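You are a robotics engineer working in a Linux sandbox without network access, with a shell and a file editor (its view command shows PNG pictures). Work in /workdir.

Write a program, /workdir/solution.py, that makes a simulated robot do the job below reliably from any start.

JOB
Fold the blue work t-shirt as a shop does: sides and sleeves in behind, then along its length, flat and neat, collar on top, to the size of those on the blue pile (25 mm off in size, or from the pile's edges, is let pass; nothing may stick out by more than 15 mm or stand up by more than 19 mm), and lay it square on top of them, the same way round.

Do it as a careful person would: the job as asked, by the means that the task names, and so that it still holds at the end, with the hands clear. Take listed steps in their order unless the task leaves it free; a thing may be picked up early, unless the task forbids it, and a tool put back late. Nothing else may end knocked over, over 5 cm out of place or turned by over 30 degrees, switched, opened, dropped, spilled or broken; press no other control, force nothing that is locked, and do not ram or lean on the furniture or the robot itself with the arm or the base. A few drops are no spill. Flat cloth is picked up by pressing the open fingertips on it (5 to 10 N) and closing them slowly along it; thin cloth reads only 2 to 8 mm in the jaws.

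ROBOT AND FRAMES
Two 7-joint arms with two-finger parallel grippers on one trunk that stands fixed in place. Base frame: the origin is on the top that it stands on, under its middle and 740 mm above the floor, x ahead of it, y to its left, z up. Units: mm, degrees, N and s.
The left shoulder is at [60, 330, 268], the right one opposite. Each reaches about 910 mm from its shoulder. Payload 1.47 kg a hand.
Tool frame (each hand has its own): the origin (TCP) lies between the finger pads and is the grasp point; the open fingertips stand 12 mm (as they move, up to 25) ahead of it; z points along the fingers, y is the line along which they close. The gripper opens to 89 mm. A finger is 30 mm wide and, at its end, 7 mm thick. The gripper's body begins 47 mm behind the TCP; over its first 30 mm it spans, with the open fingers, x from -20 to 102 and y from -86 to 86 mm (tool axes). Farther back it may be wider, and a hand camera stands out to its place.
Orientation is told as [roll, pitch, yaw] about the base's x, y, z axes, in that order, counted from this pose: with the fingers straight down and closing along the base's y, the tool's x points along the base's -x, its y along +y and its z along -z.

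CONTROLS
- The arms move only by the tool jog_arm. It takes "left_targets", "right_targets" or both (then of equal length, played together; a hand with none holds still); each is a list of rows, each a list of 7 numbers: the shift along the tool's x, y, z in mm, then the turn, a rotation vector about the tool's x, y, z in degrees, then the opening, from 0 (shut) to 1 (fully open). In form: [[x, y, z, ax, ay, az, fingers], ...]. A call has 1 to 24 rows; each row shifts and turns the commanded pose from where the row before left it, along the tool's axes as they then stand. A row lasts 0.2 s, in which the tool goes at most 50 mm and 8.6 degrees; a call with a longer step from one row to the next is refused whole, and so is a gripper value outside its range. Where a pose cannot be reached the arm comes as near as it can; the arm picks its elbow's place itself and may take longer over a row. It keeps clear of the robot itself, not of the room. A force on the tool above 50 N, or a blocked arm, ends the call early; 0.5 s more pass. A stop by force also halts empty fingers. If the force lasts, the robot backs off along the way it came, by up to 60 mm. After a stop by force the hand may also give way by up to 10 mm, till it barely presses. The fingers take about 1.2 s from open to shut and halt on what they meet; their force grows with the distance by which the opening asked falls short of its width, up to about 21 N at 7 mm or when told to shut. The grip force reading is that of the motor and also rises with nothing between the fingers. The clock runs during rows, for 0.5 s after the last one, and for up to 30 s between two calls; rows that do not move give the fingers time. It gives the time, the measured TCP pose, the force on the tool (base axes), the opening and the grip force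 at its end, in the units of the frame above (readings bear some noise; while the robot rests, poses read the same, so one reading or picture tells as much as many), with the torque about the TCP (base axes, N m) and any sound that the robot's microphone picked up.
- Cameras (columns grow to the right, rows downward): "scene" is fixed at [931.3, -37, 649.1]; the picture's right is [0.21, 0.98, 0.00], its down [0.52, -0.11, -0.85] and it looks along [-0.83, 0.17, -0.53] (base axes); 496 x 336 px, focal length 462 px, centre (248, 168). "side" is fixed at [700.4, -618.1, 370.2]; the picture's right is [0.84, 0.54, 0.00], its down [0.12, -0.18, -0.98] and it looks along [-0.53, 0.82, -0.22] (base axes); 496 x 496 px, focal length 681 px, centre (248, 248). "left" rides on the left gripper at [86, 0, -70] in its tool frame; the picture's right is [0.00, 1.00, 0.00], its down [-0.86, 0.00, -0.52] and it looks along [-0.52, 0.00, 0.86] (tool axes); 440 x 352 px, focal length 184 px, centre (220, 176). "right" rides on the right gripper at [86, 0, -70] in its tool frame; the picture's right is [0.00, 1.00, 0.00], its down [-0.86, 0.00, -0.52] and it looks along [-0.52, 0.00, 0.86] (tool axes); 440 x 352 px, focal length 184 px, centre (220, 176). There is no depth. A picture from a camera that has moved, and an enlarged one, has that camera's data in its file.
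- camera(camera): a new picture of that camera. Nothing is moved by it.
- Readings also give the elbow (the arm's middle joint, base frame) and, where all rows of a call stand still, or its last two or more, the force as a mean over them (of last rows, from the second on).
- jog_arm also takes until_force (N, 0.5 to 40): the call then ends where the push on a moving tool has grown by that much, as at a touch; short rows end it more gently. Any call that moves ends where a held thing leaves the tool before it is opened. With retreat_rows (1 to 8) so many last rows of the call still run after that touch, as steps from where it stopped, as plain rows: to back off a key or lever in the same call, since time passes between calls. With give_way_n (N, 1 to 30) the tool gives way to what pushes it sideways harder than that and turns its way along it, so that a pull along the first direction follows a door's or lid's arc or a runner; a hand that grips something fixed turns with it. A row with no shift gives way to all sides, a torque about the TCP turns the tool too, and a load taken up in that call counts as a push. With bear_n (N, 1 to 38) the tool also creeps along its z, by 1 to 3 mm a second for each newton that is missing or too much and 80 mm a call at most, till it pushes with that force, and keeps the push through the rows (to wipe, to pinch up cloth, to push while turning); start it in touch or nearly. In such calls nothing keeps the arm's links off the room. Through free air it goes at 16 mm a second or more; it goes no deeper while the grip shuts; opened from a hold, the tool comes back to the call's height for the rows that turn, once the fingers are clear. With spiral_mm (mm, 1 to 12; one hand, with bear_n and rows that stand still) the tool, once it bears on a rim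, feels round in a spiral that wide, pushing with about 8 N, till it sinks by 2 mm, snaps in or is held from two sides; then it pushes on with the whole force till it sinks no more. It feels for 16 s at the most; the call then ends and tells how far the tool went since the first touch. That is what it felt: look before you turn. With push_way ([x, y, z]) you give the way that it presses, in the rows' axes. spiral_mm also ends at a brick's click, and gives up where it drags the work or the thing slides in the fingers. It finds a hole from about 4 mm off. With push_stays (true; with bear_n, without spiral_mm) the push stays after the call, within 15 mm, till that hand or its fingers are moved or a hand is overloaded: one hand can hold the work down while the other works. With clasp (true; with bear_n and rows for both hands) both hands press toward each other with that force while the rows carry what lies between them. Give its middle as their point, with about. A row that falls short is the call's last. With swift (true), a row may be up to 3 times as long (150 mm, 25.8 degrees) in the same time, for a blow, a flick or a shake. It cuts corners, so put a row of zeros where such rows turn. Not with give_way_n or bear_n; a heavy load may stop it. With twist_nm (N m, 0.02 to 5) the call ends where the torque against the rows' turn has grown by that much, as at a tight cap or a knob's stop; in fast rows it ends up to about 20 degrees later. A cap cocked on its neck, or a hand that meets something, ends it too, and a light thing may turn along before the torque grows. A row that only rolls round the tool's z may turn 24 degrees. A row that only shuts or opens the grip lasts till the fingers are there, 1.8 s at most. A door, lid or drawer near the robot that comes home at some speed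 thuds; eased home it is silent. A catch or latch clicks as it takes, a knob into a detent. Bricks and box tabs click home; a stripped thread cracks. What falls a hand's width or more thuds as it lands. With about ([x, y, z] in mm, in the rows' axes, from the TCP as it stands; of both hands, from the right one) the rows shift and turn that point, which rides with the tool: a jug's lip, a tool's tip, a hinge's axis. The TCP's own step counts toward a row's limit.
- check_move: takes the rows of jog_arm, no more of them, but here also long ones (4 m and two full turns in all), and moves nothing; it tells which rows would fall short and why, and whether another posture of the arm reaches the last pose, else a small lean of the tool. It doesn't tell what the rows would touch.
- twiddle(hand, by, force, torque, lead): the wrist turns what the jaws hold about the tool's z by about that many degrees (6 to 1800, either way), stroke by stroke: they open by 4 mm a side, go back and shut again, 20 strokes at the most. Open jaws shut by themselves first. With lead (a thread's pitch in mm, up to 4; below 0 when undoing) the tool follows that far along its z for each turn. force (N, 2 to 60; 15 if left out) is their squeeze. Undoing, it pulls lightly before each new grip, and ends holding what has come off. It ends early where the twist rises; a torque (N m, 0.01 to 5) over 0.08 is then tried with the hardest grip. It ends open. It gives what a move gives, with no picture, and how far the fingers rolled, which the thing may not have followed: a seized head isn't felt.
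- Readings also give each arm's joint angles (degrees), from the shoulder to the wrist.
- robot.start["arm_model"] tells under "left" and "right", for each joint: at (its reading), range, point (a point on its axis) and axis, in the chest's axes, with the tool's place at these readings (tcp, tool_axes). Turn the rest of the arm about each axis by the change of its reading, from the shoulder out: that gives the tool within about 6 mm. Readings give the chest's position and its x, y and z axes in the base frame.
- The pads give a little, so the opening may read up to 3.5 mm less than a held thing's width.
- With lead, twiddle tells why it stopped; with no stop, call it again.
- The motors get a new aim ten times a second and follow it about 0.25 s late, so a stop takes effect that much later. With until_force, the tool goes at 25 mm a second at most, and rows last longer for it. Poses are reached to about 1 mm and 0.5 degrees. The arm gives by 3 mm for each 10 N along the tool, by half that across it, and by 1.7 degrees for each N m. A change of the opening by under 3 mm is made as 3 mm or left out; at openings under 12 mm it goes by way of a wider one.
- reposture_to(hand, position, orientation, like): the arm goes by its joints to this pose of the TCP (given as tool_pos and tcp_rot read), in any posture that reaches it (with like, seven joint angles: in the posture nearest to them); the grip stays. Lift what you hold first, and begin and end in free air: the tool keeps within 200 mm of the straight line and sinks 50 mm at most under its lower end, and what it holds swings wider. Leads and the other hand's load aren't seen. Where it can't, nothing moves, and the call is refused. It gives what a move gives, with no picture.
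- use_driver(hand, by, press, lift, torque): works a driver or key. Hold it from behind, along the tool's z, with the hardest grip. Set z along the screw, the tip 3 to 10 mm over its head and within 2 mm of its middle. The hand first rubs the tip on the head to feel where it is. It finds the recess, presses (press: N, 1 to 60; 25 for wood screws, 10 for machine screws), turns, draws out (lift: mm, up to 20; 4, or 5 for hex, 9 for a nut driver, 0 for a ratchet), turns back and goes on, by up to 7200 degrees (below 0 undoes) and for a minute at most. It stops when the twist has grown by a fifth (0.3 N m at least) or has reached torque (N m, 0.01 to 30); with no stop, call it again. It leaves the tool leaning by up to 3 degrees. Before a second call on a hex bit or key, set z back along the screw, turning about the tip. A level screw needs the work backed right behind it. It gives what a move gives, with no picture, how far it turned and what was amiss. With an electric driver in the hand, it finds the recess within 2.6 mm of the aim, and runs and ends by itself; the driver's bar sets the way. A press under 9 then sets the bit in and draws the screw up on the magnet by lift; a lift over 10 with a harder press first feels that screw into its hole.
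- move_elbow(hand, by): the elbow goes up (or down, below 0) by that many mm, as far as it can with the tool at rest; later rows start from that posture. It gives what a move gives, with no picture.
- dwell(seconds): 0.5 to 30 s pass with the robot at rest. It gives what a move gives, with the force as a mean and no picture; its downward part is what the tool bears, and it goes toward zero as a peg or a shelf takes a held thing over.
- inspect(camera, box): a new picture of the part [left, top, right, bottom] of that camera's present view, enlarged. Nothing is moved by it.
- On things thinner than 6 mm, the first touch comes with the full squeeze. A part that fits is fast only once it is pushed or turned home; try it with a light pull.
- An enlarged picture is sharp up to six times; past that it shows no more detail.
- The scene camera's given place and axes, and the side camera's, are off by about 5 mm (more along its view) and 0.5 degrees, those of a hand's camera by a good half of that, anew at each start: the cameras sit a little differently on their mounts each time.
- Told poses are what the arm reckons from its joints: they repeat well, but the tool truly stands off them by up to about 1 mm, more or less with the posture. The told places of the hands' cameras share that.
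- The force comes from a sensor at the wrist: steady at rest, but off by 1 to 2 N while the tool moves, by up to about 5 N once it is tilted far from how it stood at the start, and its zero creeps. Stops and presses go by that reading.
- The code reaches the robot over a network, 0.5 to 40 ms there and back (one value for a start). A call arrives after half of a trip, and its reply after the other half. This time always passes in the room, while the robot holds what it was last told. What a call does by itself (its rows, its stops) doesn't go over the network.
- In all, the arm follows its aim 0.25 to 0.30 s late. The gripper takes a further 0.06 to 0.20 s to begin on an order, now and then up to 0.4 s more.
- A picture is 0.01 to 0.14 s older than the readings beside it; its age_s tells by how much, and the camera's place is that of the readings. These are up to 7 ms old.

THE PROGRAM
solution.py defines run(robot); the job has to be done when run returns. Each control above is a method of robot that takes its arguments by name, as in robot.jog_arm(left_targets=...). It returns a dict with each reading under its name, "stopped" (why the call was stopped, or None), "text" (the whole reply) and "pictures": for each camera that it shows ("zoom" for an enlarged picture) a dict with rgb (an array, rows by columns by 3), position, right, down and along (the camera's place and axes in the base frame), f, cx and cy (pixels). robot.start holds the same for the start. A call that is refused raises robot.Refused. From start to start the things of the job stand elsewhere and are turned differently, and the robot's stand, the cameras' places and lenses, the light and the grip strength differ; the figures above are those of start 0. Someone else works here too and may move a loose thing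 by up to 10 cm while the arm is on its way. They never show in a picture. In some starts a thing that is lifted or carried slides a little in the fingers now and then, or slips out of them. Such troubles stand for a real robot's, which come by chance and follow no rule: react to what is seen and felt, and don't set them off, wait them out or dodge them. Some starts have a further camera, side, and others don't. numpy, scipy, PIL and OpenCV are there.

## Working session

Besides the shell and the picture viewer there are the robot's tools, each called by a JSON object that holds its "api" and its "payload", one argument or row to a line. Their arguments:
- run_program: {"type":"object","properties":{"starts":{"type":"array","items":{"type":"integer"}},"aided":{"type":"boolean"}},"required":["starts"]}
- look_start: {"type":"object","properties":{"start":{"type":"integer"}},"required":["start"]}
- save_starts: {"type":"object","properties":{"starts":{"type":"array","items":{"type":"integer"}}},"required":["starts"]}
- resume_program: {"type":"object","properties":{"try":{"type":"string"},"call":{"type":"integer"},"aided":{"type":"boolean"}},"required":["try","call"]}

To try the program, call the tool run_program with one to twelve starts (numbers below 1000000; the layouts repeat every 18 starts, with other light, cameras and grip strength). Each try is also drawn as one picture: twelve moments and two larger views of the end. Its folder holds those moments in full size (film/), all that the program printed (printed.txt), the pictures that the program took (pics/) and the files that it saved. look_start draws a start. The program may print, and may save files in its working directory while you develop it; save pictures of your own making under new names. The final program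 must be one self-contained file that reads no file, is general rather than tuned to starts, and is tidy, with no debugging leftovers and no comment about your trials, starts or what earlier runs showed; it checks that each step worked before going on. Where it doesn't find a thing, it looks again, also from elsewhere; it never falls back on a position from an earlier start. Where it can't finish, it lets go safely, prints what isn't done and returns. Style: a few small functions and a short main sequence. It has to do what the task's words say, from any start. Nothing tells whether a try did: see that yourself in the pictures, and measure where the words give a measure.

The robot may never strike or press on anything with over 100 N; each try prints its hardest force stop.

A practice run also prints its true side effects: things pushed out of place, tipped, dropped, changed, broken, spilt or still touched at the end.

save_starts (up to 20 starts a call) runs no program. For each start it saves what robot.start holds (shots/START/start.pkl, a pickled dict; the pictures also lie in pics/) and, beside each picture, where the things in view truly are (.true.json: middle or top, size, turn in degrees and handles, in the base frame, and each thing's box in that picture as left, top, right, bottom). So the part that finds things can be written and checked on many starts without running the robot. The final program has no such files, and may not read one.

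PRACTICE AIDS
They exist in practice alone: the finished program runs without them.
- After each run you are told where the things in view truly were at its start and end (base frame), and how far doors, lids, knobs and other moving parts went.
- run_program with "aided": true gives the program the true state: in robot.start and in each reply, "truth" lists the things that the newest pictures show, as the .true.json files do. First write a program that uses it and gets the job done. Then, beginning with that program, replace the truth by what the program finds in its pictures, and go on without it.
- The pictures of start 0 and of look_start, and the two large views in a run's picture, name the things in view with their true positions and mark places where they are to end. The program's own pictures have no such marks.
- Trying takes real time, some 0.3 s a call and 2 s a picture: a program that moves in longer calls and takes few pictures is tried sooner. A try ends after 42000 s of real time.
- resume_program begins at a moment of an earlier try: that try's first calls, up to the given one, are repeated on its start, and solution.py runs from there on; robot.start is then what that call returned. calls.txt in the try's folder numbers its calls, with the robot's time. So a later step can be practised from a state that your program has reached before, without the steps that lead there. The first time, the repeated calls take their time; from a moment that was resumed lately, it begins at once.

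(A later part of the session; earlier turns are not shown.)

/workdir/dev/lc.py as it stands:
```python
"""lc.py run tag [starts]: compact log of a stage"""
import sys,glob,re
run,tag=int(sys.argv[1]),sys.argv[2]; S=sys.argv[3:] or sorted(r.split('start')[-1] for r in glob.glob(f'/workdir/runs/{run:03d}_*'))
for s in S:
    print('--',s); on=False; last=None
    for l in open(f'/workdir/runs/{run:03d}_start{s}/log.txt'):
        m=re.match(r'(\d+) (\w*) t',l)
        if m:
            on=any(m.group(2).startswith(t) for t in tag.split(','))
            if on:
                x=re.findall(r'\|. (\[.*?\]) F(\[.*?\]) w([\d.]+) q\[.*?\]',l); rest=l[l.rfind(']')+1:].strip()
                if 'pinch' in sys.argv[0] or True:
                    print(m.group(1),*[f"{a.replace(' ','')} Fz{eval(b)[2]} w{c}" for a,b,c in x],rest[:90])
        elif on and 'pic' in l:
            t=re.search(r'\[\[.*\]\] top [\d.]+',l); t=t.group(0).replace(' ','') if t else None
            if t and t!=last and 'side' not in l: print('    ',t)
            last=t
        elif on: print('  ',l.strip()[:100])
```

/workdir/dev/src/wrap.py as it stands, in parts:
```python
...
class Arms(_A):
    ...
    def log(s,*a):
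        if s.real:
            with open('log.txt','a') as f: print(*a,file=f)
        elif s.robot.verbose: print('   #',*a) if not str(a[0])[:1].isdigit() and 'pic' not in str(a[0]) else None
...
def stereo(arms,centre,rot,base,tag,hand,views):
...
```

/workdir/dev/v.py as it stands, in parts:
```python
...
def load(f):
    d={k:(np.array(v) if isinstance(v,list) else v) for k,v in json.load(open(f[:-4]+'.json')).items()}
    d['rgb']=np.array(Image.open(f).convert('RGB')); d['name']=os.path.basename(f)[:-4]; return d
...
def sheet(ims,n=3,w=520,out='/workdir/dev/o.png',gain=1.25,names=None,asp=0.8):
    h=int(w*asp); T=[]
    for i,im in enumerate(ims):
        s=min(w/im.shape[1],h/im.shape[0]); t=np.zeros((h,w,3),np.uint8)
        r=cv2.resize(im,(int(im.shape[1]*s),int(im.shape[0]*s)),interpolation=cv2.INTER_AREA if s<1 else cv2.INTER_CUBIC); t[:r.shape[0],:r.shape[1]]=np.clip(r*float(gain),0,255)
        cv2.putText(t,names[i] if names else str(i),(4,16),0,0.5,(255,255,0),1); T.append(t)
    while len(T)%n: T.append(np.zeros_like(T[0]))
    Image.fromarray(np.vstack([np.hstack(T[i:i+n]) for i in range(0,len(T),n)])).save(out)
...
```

View /workdir/runs/021_start2/film.png

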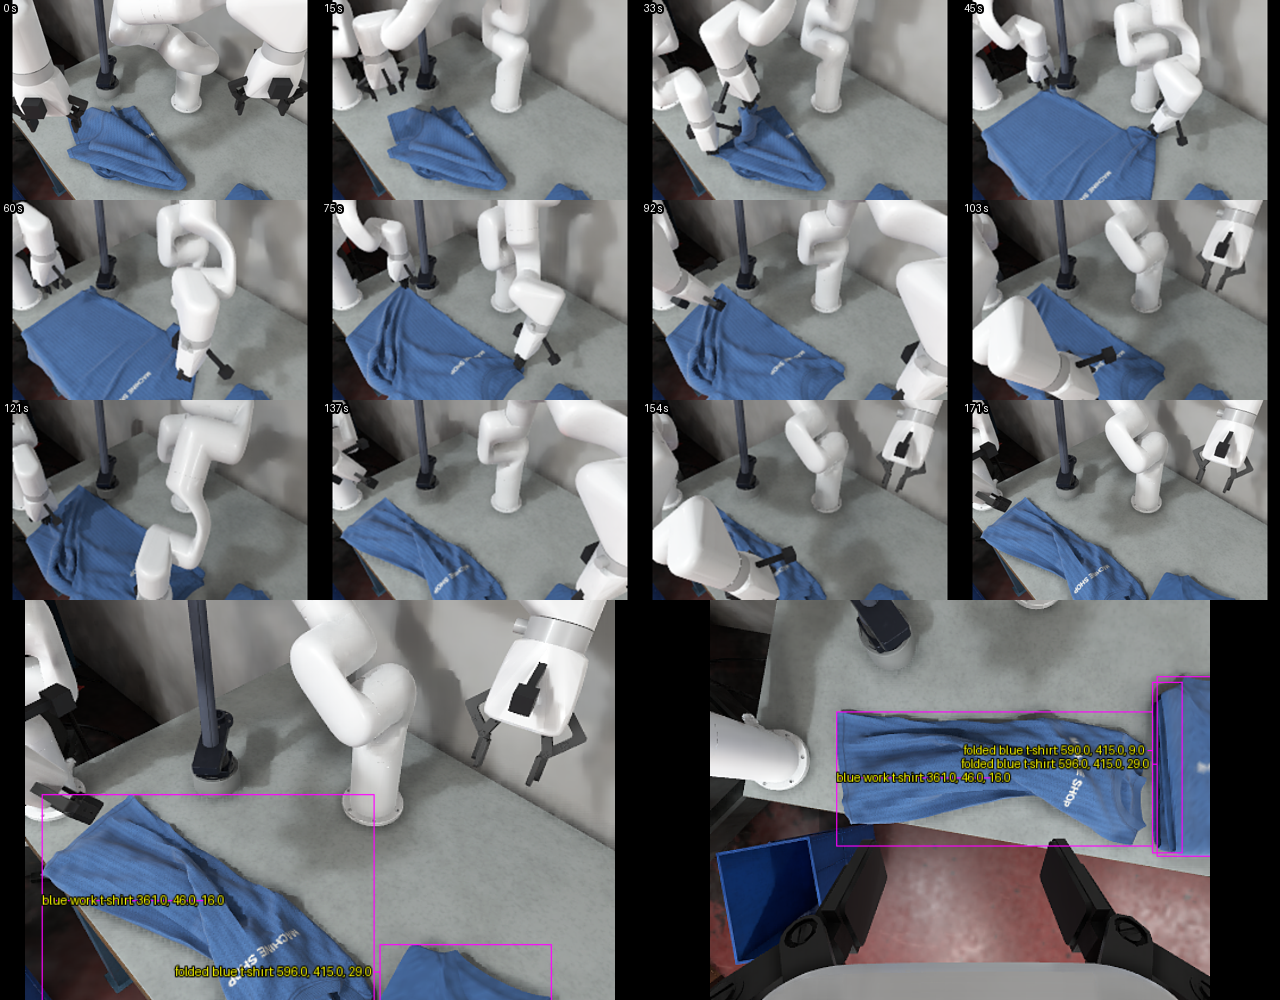

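```bash
cd /workdir/dev; cat > sp.py <<'E'
import sys,glob,re,numpy as np
run=int(sys.argv[1]); tags=sys.argv[2].split(',')
for r in sorted(glob.glob(f'/workdir/runs/{run:03d}_*'),key=lambda r:int(r.split('start')[-1])):
    out=[]
    for l in open(r+'/log.txt'):
        m=re.match(r'(\d+) (\w*) t',l)
        if m and any(m.group(2).startswith(t) for t in tags):
            x=re.findall(r'\|. (\[.*?\]) F(\[.*?\]) w([\d.]+) q\[.*?\]',l)
            (a,fa,wa),(b,fb,wb)=[(np.array(eval(p)),np.array(eval(f)),float(w)) for p,f,w in x]
            if wa<12 and wb<12:
                d=(a-b)/np.linalg.norm(a-b); out.append(f"{m.group(2)[5:6]} {np.linalg.norm(a-b):.0f} T{-fa@d:.1f}/{fb@d:.1f} w{wa}/{wb} |")
    print(r.split('start')[-1].rjust(3),*out)
E
python3 sp.py 21 fold; python3 lc.py 21 lay_on 0 3 6 7 14 4 8| cut -c1-220
```

```text
  0 w 597 T0.7/0.5 w4.3/3.9 | w 620 T0.9/0.5 w3.9/3.5 | w 598 T-0.1/0.0 w3.9/3.5 | f 609 T1.0/-0.1 w3.9/3.9 | f 631 T0.9/0.2 w3.9/3.5 | f 609 T-0.4/-0.5 w3.9/4.3 |
  1 w 589 T-0.5/-0.3 w4.3/4.0 | w 614 T0.7/0.1 w4.0/3.7 | w 594 T-0.2/-0.1 w4.0/2.8 | f 622 T0.6/-0.4 w3.1/2.8 | f 645 T1.2/1.2 w3.1/2.8 | f 624 T-0.3/0.2 w2.8/2.5 |
  2 w 592 T-0.1/0.7 w4.0/2.5 | w 615 T0.5/0.0 w4.0/2.5 | w 595 T-0.4/0.4 w4.0/2.5 | f 551 T0.6/0.1 w4.4/4.0 | f 573 T0.4/0.0 w4.0/3.6 | f 555 T0.6/-0.9 w4.4/3.6 |
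  3 w 609 T-0.3/-0.7 w3.6/3.2 | w 620 T0.4/0.3 w3.6/2.9 | w 614 T0.0/0.1 w3.6/2.9 | f 597 T1.0/-1.0 w4.0/3.6 | f 607 T1.1/0.0 w3.6/3.2 | f 603 T0.0/0.1 w4.0/2.3 |
  4 w 604 T-0.3/-0.2 w4.5/3.1 | w 640 T1.0/1.7 w4.5/3.1 | w 608 T-0.4/0.3 w3.9/3.1 | f 618 T0.7/-0.0 w4.5/3.6 | f 651 T1.5/1.6 w4.5/3.6 | f 623 T-0.8/0.2 w4.5/3.6 |
  6 w 584 T0.8/-0.1 w4.0/4.4 | w 608 T0.9/0.4 w4.0/3.6 | w 588 T-0.2/0.7 w4.0/4.4 | f 605 T0.7/-0.0 w4.0/4.4 | f 628 T1.3/1.0 w4.0/4.0 | f 609 T0.4/0.1 w4.0/4.4 |
  7 w 591 T1.0/-0.5 w3.6/2.8 | w 617 T1.0/0.6 w3.6/2.8 | w 593 T-0.8/0.5 w3.6/2.8 | f 577 T0.4/-0.2 w4.4/2.8 | f 599 T0.4/0.3 w4.4/2.4 | f 578 T0.5/0.0 w4.4/2.4 |
  8 w 576 T-0.0/0.1 w3.6/3.6 | w 598 T0.6/0.4 w3.6/3.2 | w 578 T-0.1/0.6 w3.6/3.2 | f 606 T1.3/-0.8 w4.8/4.1 | f 629 T1.3/1.2 w4.8/3.6 | f 611 T-0.1/0.7 w4.8/4.4 |
  9 w 594 T0.4/-0.3 w3.6/4.0 | w 619 T0.6/0.5 w3.6/4.0 | w 601 T0.2/0.3 w3.6/4.0 | f 608 T0.3/0.1 w2.4/4.0 | f 631 T1.3/1.0 w2.4/4.0 | f 615 T-0.5/-0.2 w2.4/4.0 |
 12
 14 w 590 T-0.3/0.1 w4.0/4.0 | w 614 T0.7/0.5 w4.0/4.0 | w 594 T0.0/0.3 w4.0/4.0 | f 616 T-0.7/-0.2 w3.5/3.5 | f 640 T0.7/1.2 w3.5/3.3 | f 621 T-0.8/0.6 w3.5/4.0 |
 15 w 586 T-0.2/-1.4 w3.6/3.6 | w 611 T0.8/0.7 w3.6/3.6 | w 592 T0.7/-0.0 w3.6/3.6 | f 608 T0.9/-0.0 w4.8/3.6 | f 630 T1.5/0.6 w4.4/3.6 | f 612 T-0.4/-0.4 w4.4/3.6 |
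-- 0
109 [541,-200,200] Fz0.0 w62.0 [204,-319,314] Fz-0.5 w88.9 
   REFUSED reposture_to it found no way there; nothing moved
110 [541,-199,200] Fz0.1 w62.0 [214,-190,148] Fz0.6 w88.9 chest position: [-0.1, -
   REFUSED reposture_to it found no way there; nothing moved
111 [328,-252,146] Fz-0.2 w62.0 [214,-190,148] Fz0.6 w88.9 right_wrist_for
     [[-78,-260,2],[-83,-320,2],[454,-175,6],[455,-303,1],[563,-201,2]]top28.0
114 [327,-253,146] Fz0.0 w62.0 [214,-190,147] Fz0.3 w81.9 right_wrist_fo
115 [327,-255,127] Fz0.6 w0.0 [211,-197,136] Fz0.6 w0.0 
116 [326,-258,120] Fz0.0 w16.0 [210,-199,134] Fz0.5 w16.0 right joints allow a turn
   TROUBLE lay_on_pile stopped in row 2 (right hand): the arm was blocked (forearm on the other arm); t
-- 3
103 [540,-199,200] Fz0.4 w62.0 [205,-319,314] Fz0.0 w88.8 
104 [540,-200,200] Fz0.5 w62.0 [220,-144,121] Fz-0.2 w88.8 
   REFUSED reposture_to it found no way there; nothing moved
105 [245,-229,120] Fz3.7 w62.0 [212,-148,115] Fz-3.1 w88.8 
     [[-45,-239,10],[-28,-248,2],[513,-159,8],[439,-291,17],[578,-185,2]]top45.0
108 [244,-231,10] Fz11.5 w52.8 [208,-148,6] Fz-5.0 w53.2 
109 [246,-232,12] Fz8.3 w2.9 [213,-148,7] Fz8.6 w6.8 
110 [243,-230,36] Fz0.9 w60.8 [211,-149,32] Fz1.2 w58.8 stopped in row 3 (right hand): the force on the tool passed its limit at 55 N (the reading
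   TROUBLE lay_on_pile stopped in row 3 (right hand): the force on the tool passed its limit at 55 N (t
-- 6
103 [541,-199,200] Fz0.3 w61.9 [205,-319,314] Fz0.1 w88.7 
   REFUSED reposture_to it found no way there; nothing moved
104 [541,-199,200] Fz0.2 w61.9 [206,-184,143] Fz0.3 w88.7 chest position: [-0.1, 0.
   REFUSED reposture_to it found no way there; nothing moved
105 [327,-248,146] Fz0.1 w61.9 [206,-184,143] Fz0.1 w88.7 right_wrist_fo
     [[-69,-262,2],[-90,-282,1],[446,-146,5],[450,-305,1],[563,-198,2]]top29.0
108 [328,-249,147] Fz0.4 w61.9 [207,-184,142] Fz0.3 w81.5 right_wrist_fo
109 [328,-251,127] Fz0.0 w0.0 [203,-194,129] Fz0.5 w0.0 
110 [328,-250,127] Fz-0.2 w12.0 [203,-195,129] Fz0.4 w12.0 right_wrist_fo
111 [331,-257,97] Fz0.4 w0.0 [193,-213,101] Fz0.1 w0.0 
   DRAPE span 116 [(62, -3), (56, -3), (48, -13), (48, -13), (48, -3), (52, -4)]
112 [328,-259,98] Fz0.5 w0.0 [194,-211,102] Fz0.1 w0.0 right joints allow a tu
   TROUBLE lay_on_pile stopped in row 2 (left hand): the arm was blocked; the commanded pose is now the
-- 7
103 [540,-200,199] Fz-0.1 w62.4 [204,-320,314] Fz0.5 w88.4 
   REFUSED reposture_to it found no way there; nothing moved
104 [540,-200,199] Fz-0.1 w62.4 [223,-192,152] Fz-1.4 w88.4 chest position: [0.0, 0.0
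   REFUSED reposture_to it found no way there; nothing moved
105 [357,-222,151] Fz-0.3 w62.4 [222,-193,152] Fz-1.1 w88.4 right_wrist_fo
     [[-42,-260,2],[-11,-281,11],[506,-203,5],[469,-278,2],[580,-199,2]]top54.0
108 [335,-224,133] Fz0.1 w62.4 [222,-193,151] Fz-1.1 w81.6 right joints allow a turn
109 [334,-224,112] Fz-0.3 w0.0 [219,-201,142] Fz-1.2 w0.0 
110 [311,-227,99] Fz-0.5 w16.0 [219,-202,140] Fz-1.3 w16.0 right joints allow a turn
111 [315,-229,73] Fz0.0 w0.0 [211,-225,114] Fz-1.0 w0.0 
   DRAPE span 89 [(76, -3), (68, -4), (58, -4), (79, 11), (79, 24), (79, 31)]
112 [308,-235,81] Fz-0.4 w0.0 [212,-226,119] Fz-1.4 w0.0 right joints allow a t
   TROUBLE lay_on_pile the cloth slipped out of the fingers
-- 14
103 [540,-200,200] Fz0.1 w62.0 [205,-319,315] Fz0.2 w88.9 
104 [540,-200,200] Fz0.1 w62.0 [218,-190,120] Fz0.1 w88.9 
   REFUSED reposture_to it found no way there; nothing moved
105 [230,-269,120] Fz4.3 w62.0 [210,-195,113] Fz-3.8 w88.9 
     [[-74,-250,2],[-92,-288,2],[442,-139,5],[462,-297,7],[564,-223,2]]top32.0
108 [230,-270,12] Fz14.0 w52.8 [206,-195,6] Fz-5.7 w53.2 
109 [231,-270,13] Fz10.9 w4.0 [211,-195,8] Fz13.8 w6.8 
110 [225,-269,43] Fz-0.6 w62.0 [203,-198,36] Fz-0.1 w57.2 stopped in row 4 (right hand): the force on the tool passed its limit at 52 N (the reading
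   TROUBLE lay_on_pile stopped in row 4 (right hand): the force on the tool passed its limit at 52 N (t
-- 4
109 [541,-199,200] Fz0.2 w62.4 [204,-319,314] Fz1.1 w88.8 
110 [541,-199,200] Fz0.3 w62.4 [229,-166,120] Fz0.4 w88.8 
111 [235,-234,120] Fz-0.1 w62.4 [229,-166,120] Fz0.3 w88.8 
     [[-74,-255,2],[-84,-264,2],[448,-107,5],[460,-297,15],[577,-188,2]]top28.0
114 [234,-234,5] Fz0.6 w53.2 [230,-166,16] Fz0.4 w53.5 
115 [235,-236,6] Fz8.8 w8.4 [233,-174,14] Fz13.5 w6.7 
   DRAPE span 73 [(79, 9), (79, 1), (64, -2), (79, 19), (79, 35), (79, 41)]
116 [471,-143,396] Fz-1.5 w6.7 [403,-132,395] Fz0.4 w6.4 
     [[439,-138,82],[450,-153,76],[384,-105,167],[470,-143,136],[474,-66,70]]top412.0
119 [746,70,407] Fz-2.3 w6.7 [670,51,394] Fz2.8 w6.4 right joints allow a tu
     [[769,37,92],[777,37,89],[674,70,164],[778,61,147],[759,132,77]]top422.0
122 [794,-131,156] Fz-0.8 w6.7 [719,-137,149] Fz1.1 w6.4 right joints allow a t
     [[767,53,41],[787,64,44],[663,41,59],[786,52,55],[770,134,6]]top169.0
125 [794,-131,155] Fz-0.4 w26.9 [719,-137,148] Fz1.3 w26.3 
126 [763,-174,245] Fz-0.2 w26.9 [687,-180,238] Fz1.5 w26.3 
127 [763,-173,244] Fz-0.1 w26.9 [350,-298,219] Fz0.4 w26.3 
-- 8
103 [540,-199,200] Fz0.1 w62.7 [205,-320,315] Fz-0.5 w88.4 
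   REFUSED reposture_to it found no way there; nothing moved
104 [541,-199,200] Fz0.1 w62.7 [228,-163,123] Fz0.2 w88.4 chest position: [0.0, -0
105 [239,-285,120] Fz0.1 w62.7 [227,-163,123] Fz0.4 w88.4 
     [[-64,-254,2],[-97,-301,2],[436,-175,5],[457,-296,1],[560,-212,2]]top30.0
108 [238,-286,6] Fz0.5 w53.6 [228,-161,16] Fz-0.3 w53.6 
109 [239,-289,4] Fz6.9 w8.0 [231,-167,14] Fz12.4 w5.3 
110 [238,-283,1] Fz0.9 w62.1 [226,-161,12] Fz1.9 w62.1 
111 [239,-285,4] Fz8.7 w8.3 [227,-163,14] Fz11.1 w7.7 
   DRAPE span 120 [(60, -7), (54, -7), (48, -14), (48, -6), (52, -3), (62, -3)]
112 [520,-149,396] Fz-0.6 w8.0 [398,-132,396] Fz-0.6 w7.1 
     [[402,-132,97],[525,-132,94],[431,-126,213],[455,-145,160],[503,-101,101]]top437.0
115 [747,47,395] Fz-0.6 w7.7 [632,18,396] Fz-0.8 w7.1 
     [[666,16,94],[752,62,91],[668,29,213],[692,29,162],[713,98,103]]top436.0
118 [828,-238,56] Fz0.7 w7.7 [711,-270,63] Fz7.0 w8.0 
     [[657,-16,54],[785,6,49],[691,-91,56],[704,-38,57],[728,29,41]]top102.0
121 [828,-238,55] Fz0.3 w26.9 [712,-269,64] Fz0.2 w26.4 
122 [799,-282,145] Fz0.4 w26.9 [681,-315,147] Fz0.9 w26.4 
123 [799,-282,145] Fz0.1 w26.9 [350,-300,219] Fz0.1 w26.4 
```

```bash
cd /workdir/dev; python3 - <<'E'
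from v import *
ims=[];names=[]
for s in (2,3,7,4):
    S=pickle.load(open(f'/workdir/runs/021_start{s}/stereo.pkl','rb'))[0]
    for k in (2,5,6): ims.append(S['Z'][k]['rgb']); names.append(f'{s} view{k}')
sheet(ims,3,600,names=names)
E
```

```text
(no output)
```

View /workdir/dev/o.png

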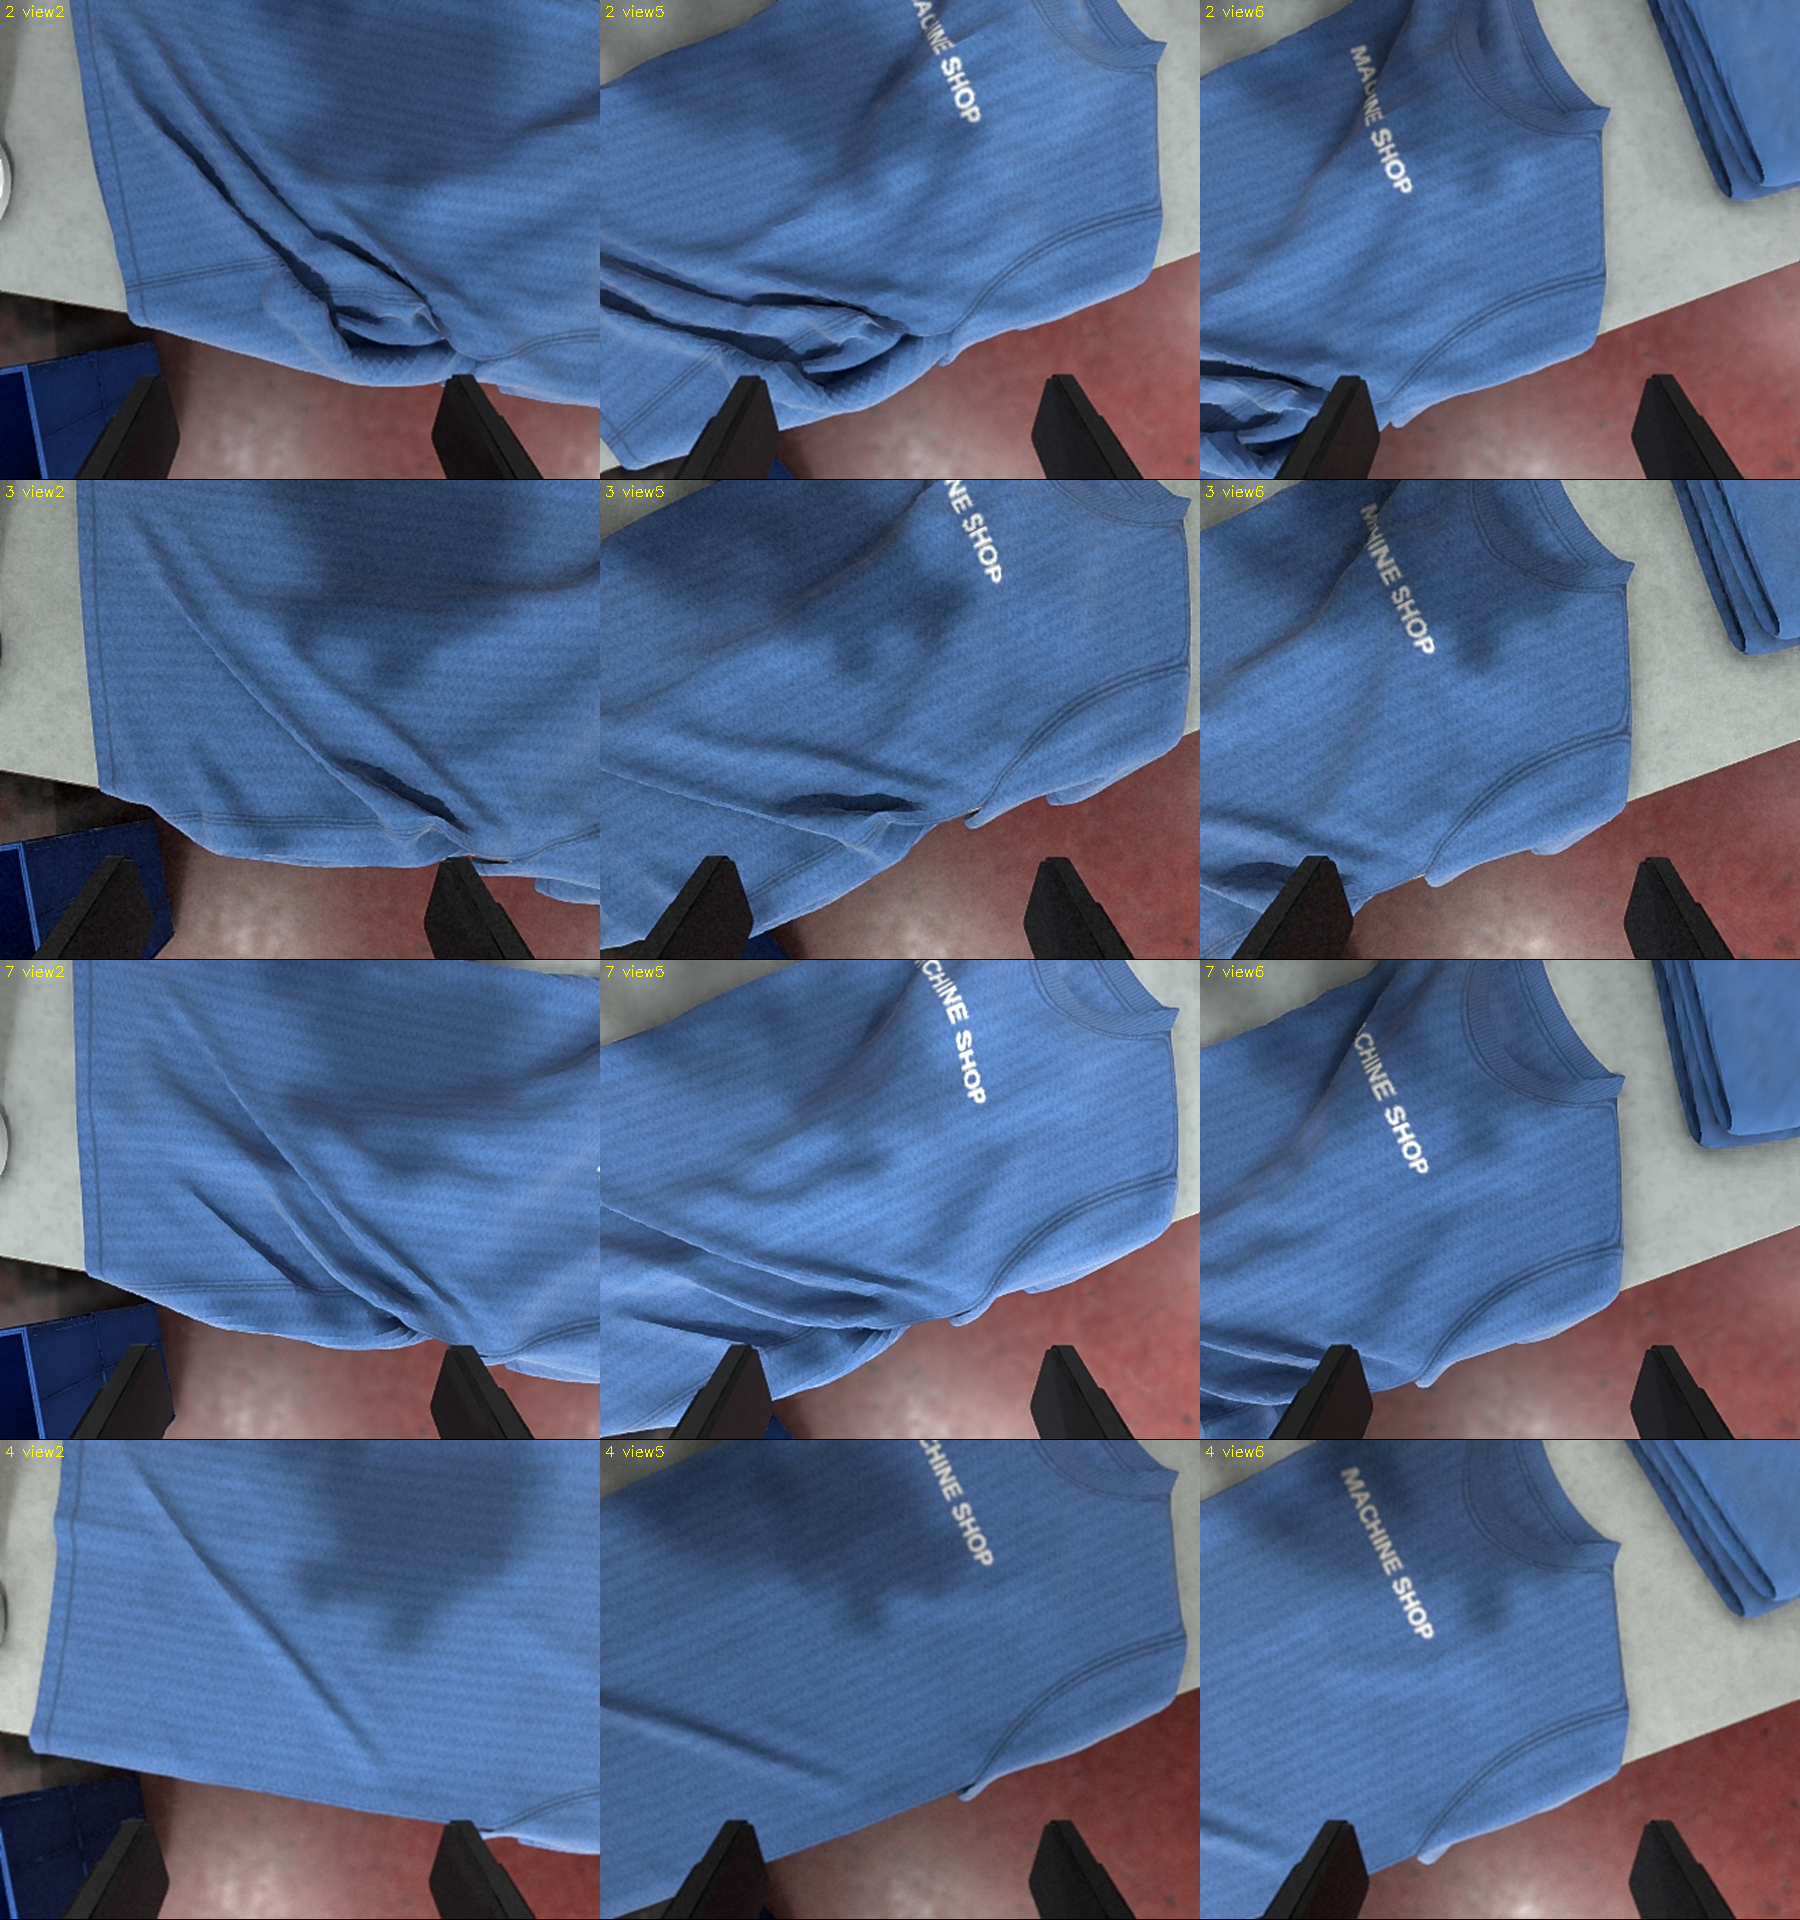

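```bash
cd /workdir/runs; for s in 0 6 8 9 15 1; do echo == $s; grep -A4 -m1 'lay_on_pile t' 021_start$s/log.txt | cut -c1-520; done; python3 - <<'E'
import pickle
s=pickle.load(open('/workdir/shots/0/start.pkl','rb')); print(s['arm_model']['right']['range'])
E
cat ../dev/fake.py
```

```text
== 0
109 lay_on_pile t179.2 r2849 |l [541, -200, 200] F[-0.2, -0.1, 0.0] w62.0 q[-2, 1, 13, 117, 0, 62, -30] |r [204, -319, 314] F[-0.7, -0.3, -0.5] w88.9 q[20, -4, 1, 106, 25, 96, -125]  
REFUSED reposture_to it found no way there; nothing moved
110 lay_on_pile t183.9 r2853 |l [541, -199, 200] F[-0.2, 0.1, 0.1] w62.0 q[-2, 0, 13, 117, 0, 62, -30] |r [214, -190, 148] F[0.5, -0.2, 0.6] w88.9 q[22, 91, 108, 100, -88, 155, -175]   far as the arm can: row 20 (row 20: joint 7 at its end (1 is at the shoulder); short by 12.0 mm and 8.0 degrees) right joints allow a turn about the tool's z of: [350.0, 0.0] chest position: [-0.1, -
REFUSED reposture_to it found no way there; nothing moved
111 lay_on_pile t187.3 r2856 |l [328, -252, 146] F[-0.4, 0.0, -0.2] w62.0 q[-51, 17, 93, 127, -21, 56, 14] |r [214, -190, 148] F[0.6, -0.2, 0.6] w88.9 q[22, 91, 108, 100, -88, 155, -175]  proached as far as the arm can: row 5 (row 5: the arm would meet the other arm; short by 9.0 mm and 0.0 degrees) right_tool_pos: [276.2, 32.2, 164.8] right_tcp_rot: [-5.6, 47.1, 114.7] right_wrist_for
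== 6
103 lay_on_pile t167.8 r2777 |l [541, -199, 200] F[-0.3, -0.7, 0.3] w61.9 q[-2, 1, 13, 117, 0, 63, -31] |r [205, -319, 314] F[0.1, -0.2, 0.1] w88.7 q[20, -4, 1, 105, 26, 96, -125]  
REFUSED reposture_to it found no way there; nothing moved
104 lay_on_pile t173.2 r2782 |l [541, -199, 200] F[-0.2, -0.6, 0.2] w61.9 q[-2, 1, 13, 117, 0, 63, -31] |r [206, -184, 143] F[-0.6, 0.1, 0.3] w88.7 q[22, 91, 107, 102, -87, 154, -175]   far as the arm can: row 20 (row 20: joint 7 at its end (1 is at the shoulder); short by 9.0 mm and 6.0 degrees) right joints allow a turn about the tool's z of: [360.0, 0.0] chest position: [-0.1, 0.
REFUSED reposture_to it found no way there; nothing moved
105 lay_on_pile t174.9 r2784 |l [327, -248, 146] F[-0.2, -0.5, 0.1] w61.9 q[11, -1, 27, 128, 1, 53, -4] |r [206, -184, 143] F[-0.6, 0.2, 0.1] w88.7 q[22, 91, 107, 102, -87, 154, -175]  proached as far as the arm can: row 6 (row 6: the arm would meet the other arm; short by 28.0 mm and 0.0 degrees) right_tool_pos: [265.5, 31.3, 159.8] right_tcp_rot: [-4.8, 47.5, 117.5] right_wrist_fo
== 8
103 lay_on_pile t182.0 r3028 |l [540, -199, 200] F[0.1, 0.2, 0.1] w62.7 q[-2, 1, 13, 117, 0, 63, -28] |r [205, -320, 315] F[-0.2, 0.4, -0.5] w88.4 q[22, -4, 0, 105, 25, 96, -125]  
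REFUSED reposture_to it found no way there; nothing moved
104 lay_on_pile t188.9 r3034 |l [541, -199, 200] F[0.3, 0.4, 0.1] w62.7 q[-2, 1, 13, 117, 0, 63, -29] |r [228, -163, 123] F[0.1, 0.4, 0.2] w88.4 q[-31, -41, 106, 123, -7, 60, 110]  oached as far as the arm can: row 22 (row 22: the arm would meet the other arm; short by 4.0 mm and 3.0 degrees) right joints allow a turn about the tool's z of: [0.0, -310.0] chest position: [0.0, -0
105 lay_on_pile t190.5 r3035 |l [239, -285, 120] F[0.3, 0.1, 0.1] w62.7 q[21, 8, 30, 123, -6, 50, 14] |r [227, -163, 123] F[0.1, 0.2, 0.4] w88.4 q[-31, -41, 106, 123, -7, 60, 110]  
   pic 106 right [[-64, -254, 2], [-97, -301, 2], [436, -175, 5], [457, -296, 1], [560, -212, 2]] top 30.0
== 9
103 lay_on_pile t173.1 r3170 |l [540, -200, 200] F[-0.1, 0.4, 0.1] w61.9 q[-1, 1, 12, 116, 0, 63, -28] |r [204, -320, 315] F[0.3, 0.3, -0.2] w88.8 q[21, -4, 0, 106, 25, 96, -125]  
REFUSED reposture_to it found no way there; nothing moved
104 lay_on_pile t180.0 r3175 |l [540, -200, 200] F[0.4, 0.5, -0.2] w61.9 q[-1, 1, 12, 117, 0, 63, -28] |r [221, -158, 124] F[0.6, 0.4, 0.3] w88.8 q[-29, -41, 106, 124, -7, 60, 110]  oached as far as the arm can: row 22 (row 22: the arm would meet the other arm; short by 4.0 mm and 3.0 degrees) right joints allow a turn about the tool's z of: [0.0, -310.0] chest position: [0.2, -0
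105 lay_on_pile t182.4 r3177 |l [236, -292, 121] F[0.1, 0.4, 0.4] w61.9 q[22, 10, 29, 121, -6, 51, 15] |r [221, -158, 124] F[0.4, 0.4, 0.3] w88.8 q[-29, -41, 105, 124, -7, 60, 110]  
   pic 106 right [[-81, -257, 2], [-91, -302, 2], [452, -182, 8], [460, -275, 13], [569, -204, 2]] top 28.0
== 15
103 lay_on_pile t164.7 r2783 |l [541, -198, 201] F[-0.0, -0.1, -0.4] w62.4 q[-1, 0, 12, 117, 0, 63, -31] |r [205, -319, 314] F[-0.5, 0.4, 0.1] w88.8 q[20, -4, 2, 105, 25, 96, -125]  
104 lay_on_pile t171.4 r2789 |l [541, -199, 201] F[-0.0, -0.1, -0.5] w62.4 q[-1, 0, 12, 117, 0, 63, -31] |r [216, -167, 120] F[-0.0, -0.4, -0.2] w88.8 q[72, 16, 12, 119, -44, 80, 143]  
105 lay_on_pile t173.0 r2790 |l [221, -262, 120] F[0.1, -0.1, -0.3] w62.4 q[21, 4, 31, 127, -3, 50, 13] |r [215, -167, 120] F[0.1, -0.5, 0.2] w88.8 q[72, 16, 12, 119, -44, 80, 143]  
   pic 106 right [[-75, -259, 2], [-98, -291, 2], [455, -186, 7], [460, -280, 7], [557, -199, 2]] top 36.0
   pic 107 left [[-75, -259, 2], [-98, -291, 2], [455, -186, 7], [460, -280, 7], [557, -199, 2]] top 36.0
== 1
103 lay_on_pile t176.2 r2941 |l [541, -198, 200] F[-0.1, -0.1, 0.1] w62.3 q[-3, 1, 14, 117, 0, 63, -28] |r [204, -319, 314] F[0.0, 0.0, -0.3] w88.3 q[21, -4, 0, 106, 26, 96, -125]  
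REFUSED reposture_to it found no way there; nothing moved
104 lay_on_pile t183.0 r2946 |l [541, -198, 200] F[0.2, -0.4, 0.2] w62.3 q[-3, 1, 14, 117, 0, 63, -28] |r [216, -141, 129] F[-0.4, 0.1, -0.1] w88.3 q[-25, -38, 105, 125, -10, 59, 110]  hed as far as the arm can: row 22 (row 22: the arm would meet the robot's body; short by 14.0 mm and 8.0 degrees) right joints allow a turn about the tool's z of: [0.0, -300.0] chest position: [-0.1, 
105 lay_on_pile t185.4 r2949 |l [231, -279, 120] F[0.1, -0.3, 0.2] w62.3 q[27, 7, 24, 124, -4, 50, 14] |r [216, -141, 129] F[-0.2, 0.5, -0.3] w88.3 q[-25, -38, 105, 126, -10, 59, 110]  
   pic 106 right [[-50, -251, 3], [-91, -314, 2], [439, -165, 5], [462, -274, 1], [566, -188, 2]] top 32.0
[[-175.0, 175.0], [-116.0, 118.0], [-175.0, 175.0], [-3.0, 181.0], [-175.0, 175.0], [-95.0, 178.0], [-175.0, 175.0]]
"""kinematic stand-in for the robot"""
import sys; sys.path.insert(0,'/workdir/dev')
from lib import Kin,ori,rpy,Rot,np,pickle,UV
B=Rot.from_euler('z',45,degrees=True).as_matrix()
def segd(a,b,c,d):
    t=np.linspace(0,1,9)[:,None]; P=a+(b-a)*t; e=d-c
    s=np.clip(((P-c)@e)/max(e@e,1e-9),0,1)[:,None]
    return np.linalg.norm(P-(c+e*s),axis=1).min()
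def caps(k,q,g):
    p,R,P,A=k.fk(q); w=28+30*g
    off=P[4]-A[4]*((P[4]-P[3])@A[4])
    base=P[0]*[1,1,0]
    return {'col':(base,P[0],63),'sho':(P[1],P[1]-75*A[1],55),'up':(P[1]+.45*(P[2]-P[1]),P[2],52),'up2':(P[1]-85*A[1],P[1]+.5*(P[2]-P[1])-60*A[1],40),'elb':(P[3],P[3]+75*A[3],48),'f2':(P[4]+60*A[5],P[4]+60*A[5]+110*A[4],35),
      'fore':(off,P[4],48),'wri':(P[4]-25*A[5],P[4]+25*A[5],45),'w2':(P[4],P[6],42),'hand':(P[6],p-80*R[:,2],45),
      'body':(p-55*R[:,2]-w*R[:,1],p-55*R[:,2]+w*R[:,1],25),'cam':(p-75*R[:,2],p-75*R[:,2]+88*R[:,0],24),'fing':(p-30*R[:,2],p+12*R[:,2],16)}
POLE=B@[-14,28,0]
class Fake:
    class Refused(Exception): pass
    def __init__(s,n,verbose=True):
        s.start=pickle.load(open(f'/workdir/shots/{n}/start.pkl','rb')); s.n=n
        s.k={h:Kin(s.start,h) for h in ('left','right')}
        s.q={h:np.array(s.start[h+'_joint angles']) for h in s.k}; s.g={h:1. for h in s.k}
        s.cmd={h:s.k[h].fk(s.q[h])[:2] for h in s.k}; s.t=0; s.verbose=verbose; s.calls=0; s.tag=''; s.worst={}; s.hist=[]
        import json,glob
        T={}
        for f in glob.glob(f'/workdir/shots/{n}/pics/*.true.json'):
            for t in json.load(open(f))['things']: T[(t['name'],tuple(t['centre']))]=t
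        s.start['truth']=list(T.values()); s.reset()
    def reset(s): s.m={'wall':(1e9,''),'back':(1e9,''),'arms':(1e9,''),'self':(1e9,''),'pole':(1e9,''),'lim':(1e9,''),'short':(0,'')}
    def low(s,k,v,t):
        if v<s.m[k][0]: s.m[k]=(v,t)
    def check(s):
        C={h:caps(s.k[h],s.q[h],s.g[h]) for h in s.k}
        s.hist.append((s.tag,{h:s.q[h].copy() for h in s.k},dict(s.g)))
        for n,(a,b,r) in C['left'].items(): s.low('wall',425-max(UV(a)[1],UV(b)[1])-r,n)
        for n,(a,b,r) in C['right'].items(): s.low('back',450+min(UV(a)[0],UV(b)[0])-r,n)
        for n,(a,b,r) in C['left'].items():
            for n2,(c,d,r2) in C['right'].items():
                if np.linalg.norm(a+b-c-d)<900: s.low('arms',segd(a,b,c,d)-r-r2,f'L{n}-R{n2}')
        for h in C:
            for n in ('wri','w2','hand','body','cam','fing'):
                for n2 in ('col','sho','up'):
                    a,b,r=C[h][n]; c,d,r2=C[h][n2]; s.low('self',segd(a,b,c,d)-r-r2,f'{h[0]} {n}-{n2}')
            for n,(a,b,r) in C[h].items():
                s.low('pole',segd(a,b,POLE,POLE+[0,0,900])-20-r+(45 if n in('f2','elb','fore','up','up2') else 0),f'{h[0]} {n}')
            d=np.minimum(s.q[h]-s.k[h].lim[:,0],s.k[h].lim[:,1]-s.q[h]); s.low('lim',d.min(),f'{h[0]} J{d.argmin()+1}')
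    def reply(s,name):
        s.calls+=1; r={'stopped':None,'time':round(s.t,1),'text':'','pictures':{},'truth':s.start['truth']}
        for h in s.k:
            p,R,P,A=s.k[h].fk(s.q[h])
            r.update({h+'_tool_pos':p,h+'_tcp_rot':rpy(R),h+'_gripper_width':max(13 if s.tag in ('e2','lay_on_pile','fold_length') else 3.2,s.g[h]*88.9),h+'_wrist_force':[0,0,0],h+'_joint angles':s.q[h].round(1).tolist(),h+'_elbow':P[3],h+'_grasp_force':0})
        if name:
            bad={k:v for k,v in s.m.items() if v[0]<{'wall':30,'back':-100,'arms':20,'self':12,'pole':33,'lim':1.5,'short':-3}[k]}
            for k,v in s.m.items():
                if v[0]<s.worst.get(k,(1e9,))[0]: s.worst[k]=(round(v[0]),v[1],s.tag)
            if s.verbose>1 or (s.verbose and bad):
                print(f'{s.calls:3d} {s.t:5.1f} {s.tag:10s}',*[f"{h[0]}{np.round(B.T@r[h+'_tool_pos']).astype(int).tolist()} q{np.round(s.q[h]).astype(int).tolist()}" for h in s.k],*[f'!{k} {v[0]:.0f} {v[1]}' for k,v in bad.items()])
        s.reset(); return r
    def jog_arm(s,left_targets=None,right_targets=None,**kw):
        T={h:t for h,t in (('left',left_targets),('right',right_targets)) if t}
        n=len(next(iter(T.values()))); assert 1<=n<=24 and all(len(t)==n for t in T.values())
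        f=3 if kw.get('swift') else 1
        for i in range(n):
            for h,t in T.items():
                r=np.array(t[i]); assert np.linalg.norm(r[:3])<=50*f and np.linalg.norm(r[3:6])<=8.6*f and 0<=r[6]<=1,r
                for _ in range(2):
                    p,R=s.cmd[h]; s.cmd[h]=(p+R@r[:3]/2,R)
                    R2=R@Rot.from_rotvec(r[3:6]*(_+1)/2,degrees=True).as_matrix()
                    s.q[h],ok=s.k[h].ik(s.cmd[h][0],R2,s.q[h],25,0)
                s.cmd[h]=(s.cmd[h][0],R2); s.g[h]=r[6]
                s.low('short',-np.linalg.norm(s.k[h].fk(s.q[h])[0]-s.cmd[h][0]),h)
            s.check()
        s.t+=.2*n+.5+(2.3 if 'bear_n' in kw else 0)
        for h in T: s.cmd[h]=s.k[h].fk(s.q[h])[:2]
        return s.reply('jog')
    def reposture_to(s,hand,position,orientation,like):
        s.q[hand],ok=s.k[hand].ik(np.array(position),ori(*orientation),like,200); assert ok
        s.cmd[hand]=s.k[hand].fk(s.q[hand])[:2]; s.t+=2.2; s.check(); return s.reply('rep')
    def move_elbow(s,hand,by):
        k=s.k[hand]; p,R=s.cmd[hand]; q=s.q[hand]; z0=k.fk(q)[2][3][2]; q0=q.copy()
        for it in range(150):
            pc,Rc,P,A=k.fk(q); J=np.vstack([np.cross(A,pc-P).T/250,A.T]); n=np.linalg.svd(J)[2][-1]
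            g=sum(n[i]*np.cross(A[i],P[3]-P[i])[2] for i in range(3))*np.sign(by)
            q2,ok=k.ik(p,R,q+np.sign(g)*n*3,20,0)
            z=k.fk(q2)[2][3][2]
            if not ok or (z-P[3][2])*np.sign(by)<0.6 or abs(z-z0)>abs(by): break
            q=q2; s.q[hand]=q
            if it%4==0: s.check()
        s.check(); s.t+=1+np.abs(q-q0).max()/60; return s.reply('elbow')
    def dwell(s,seconds): s.t+=seconds; return s.reply('')
    def camera(s,camera):
        r=s.reply('')
        if camera in s.k:
            p,R=s.k[camera].fk(s.q[camera])[:2]
            pic={'position':p+R@[86,0,-70],'right':R@[0,1,0],'down':R@[-.857,0,-.516],'along':R@[-.516,0,.857],'f':184,'cx':220,'cy':176,'rgb':np.zeros((352,440,3),np.uint8)}
        else: pic=s.start['pictures'][camera]
        r['pictures']={camera:pic}; return r
    def inspect(s,camera,box):
        r=s.camera(camera); r['pictures']={'zoom':r['pictures'][camera]}; return r
```

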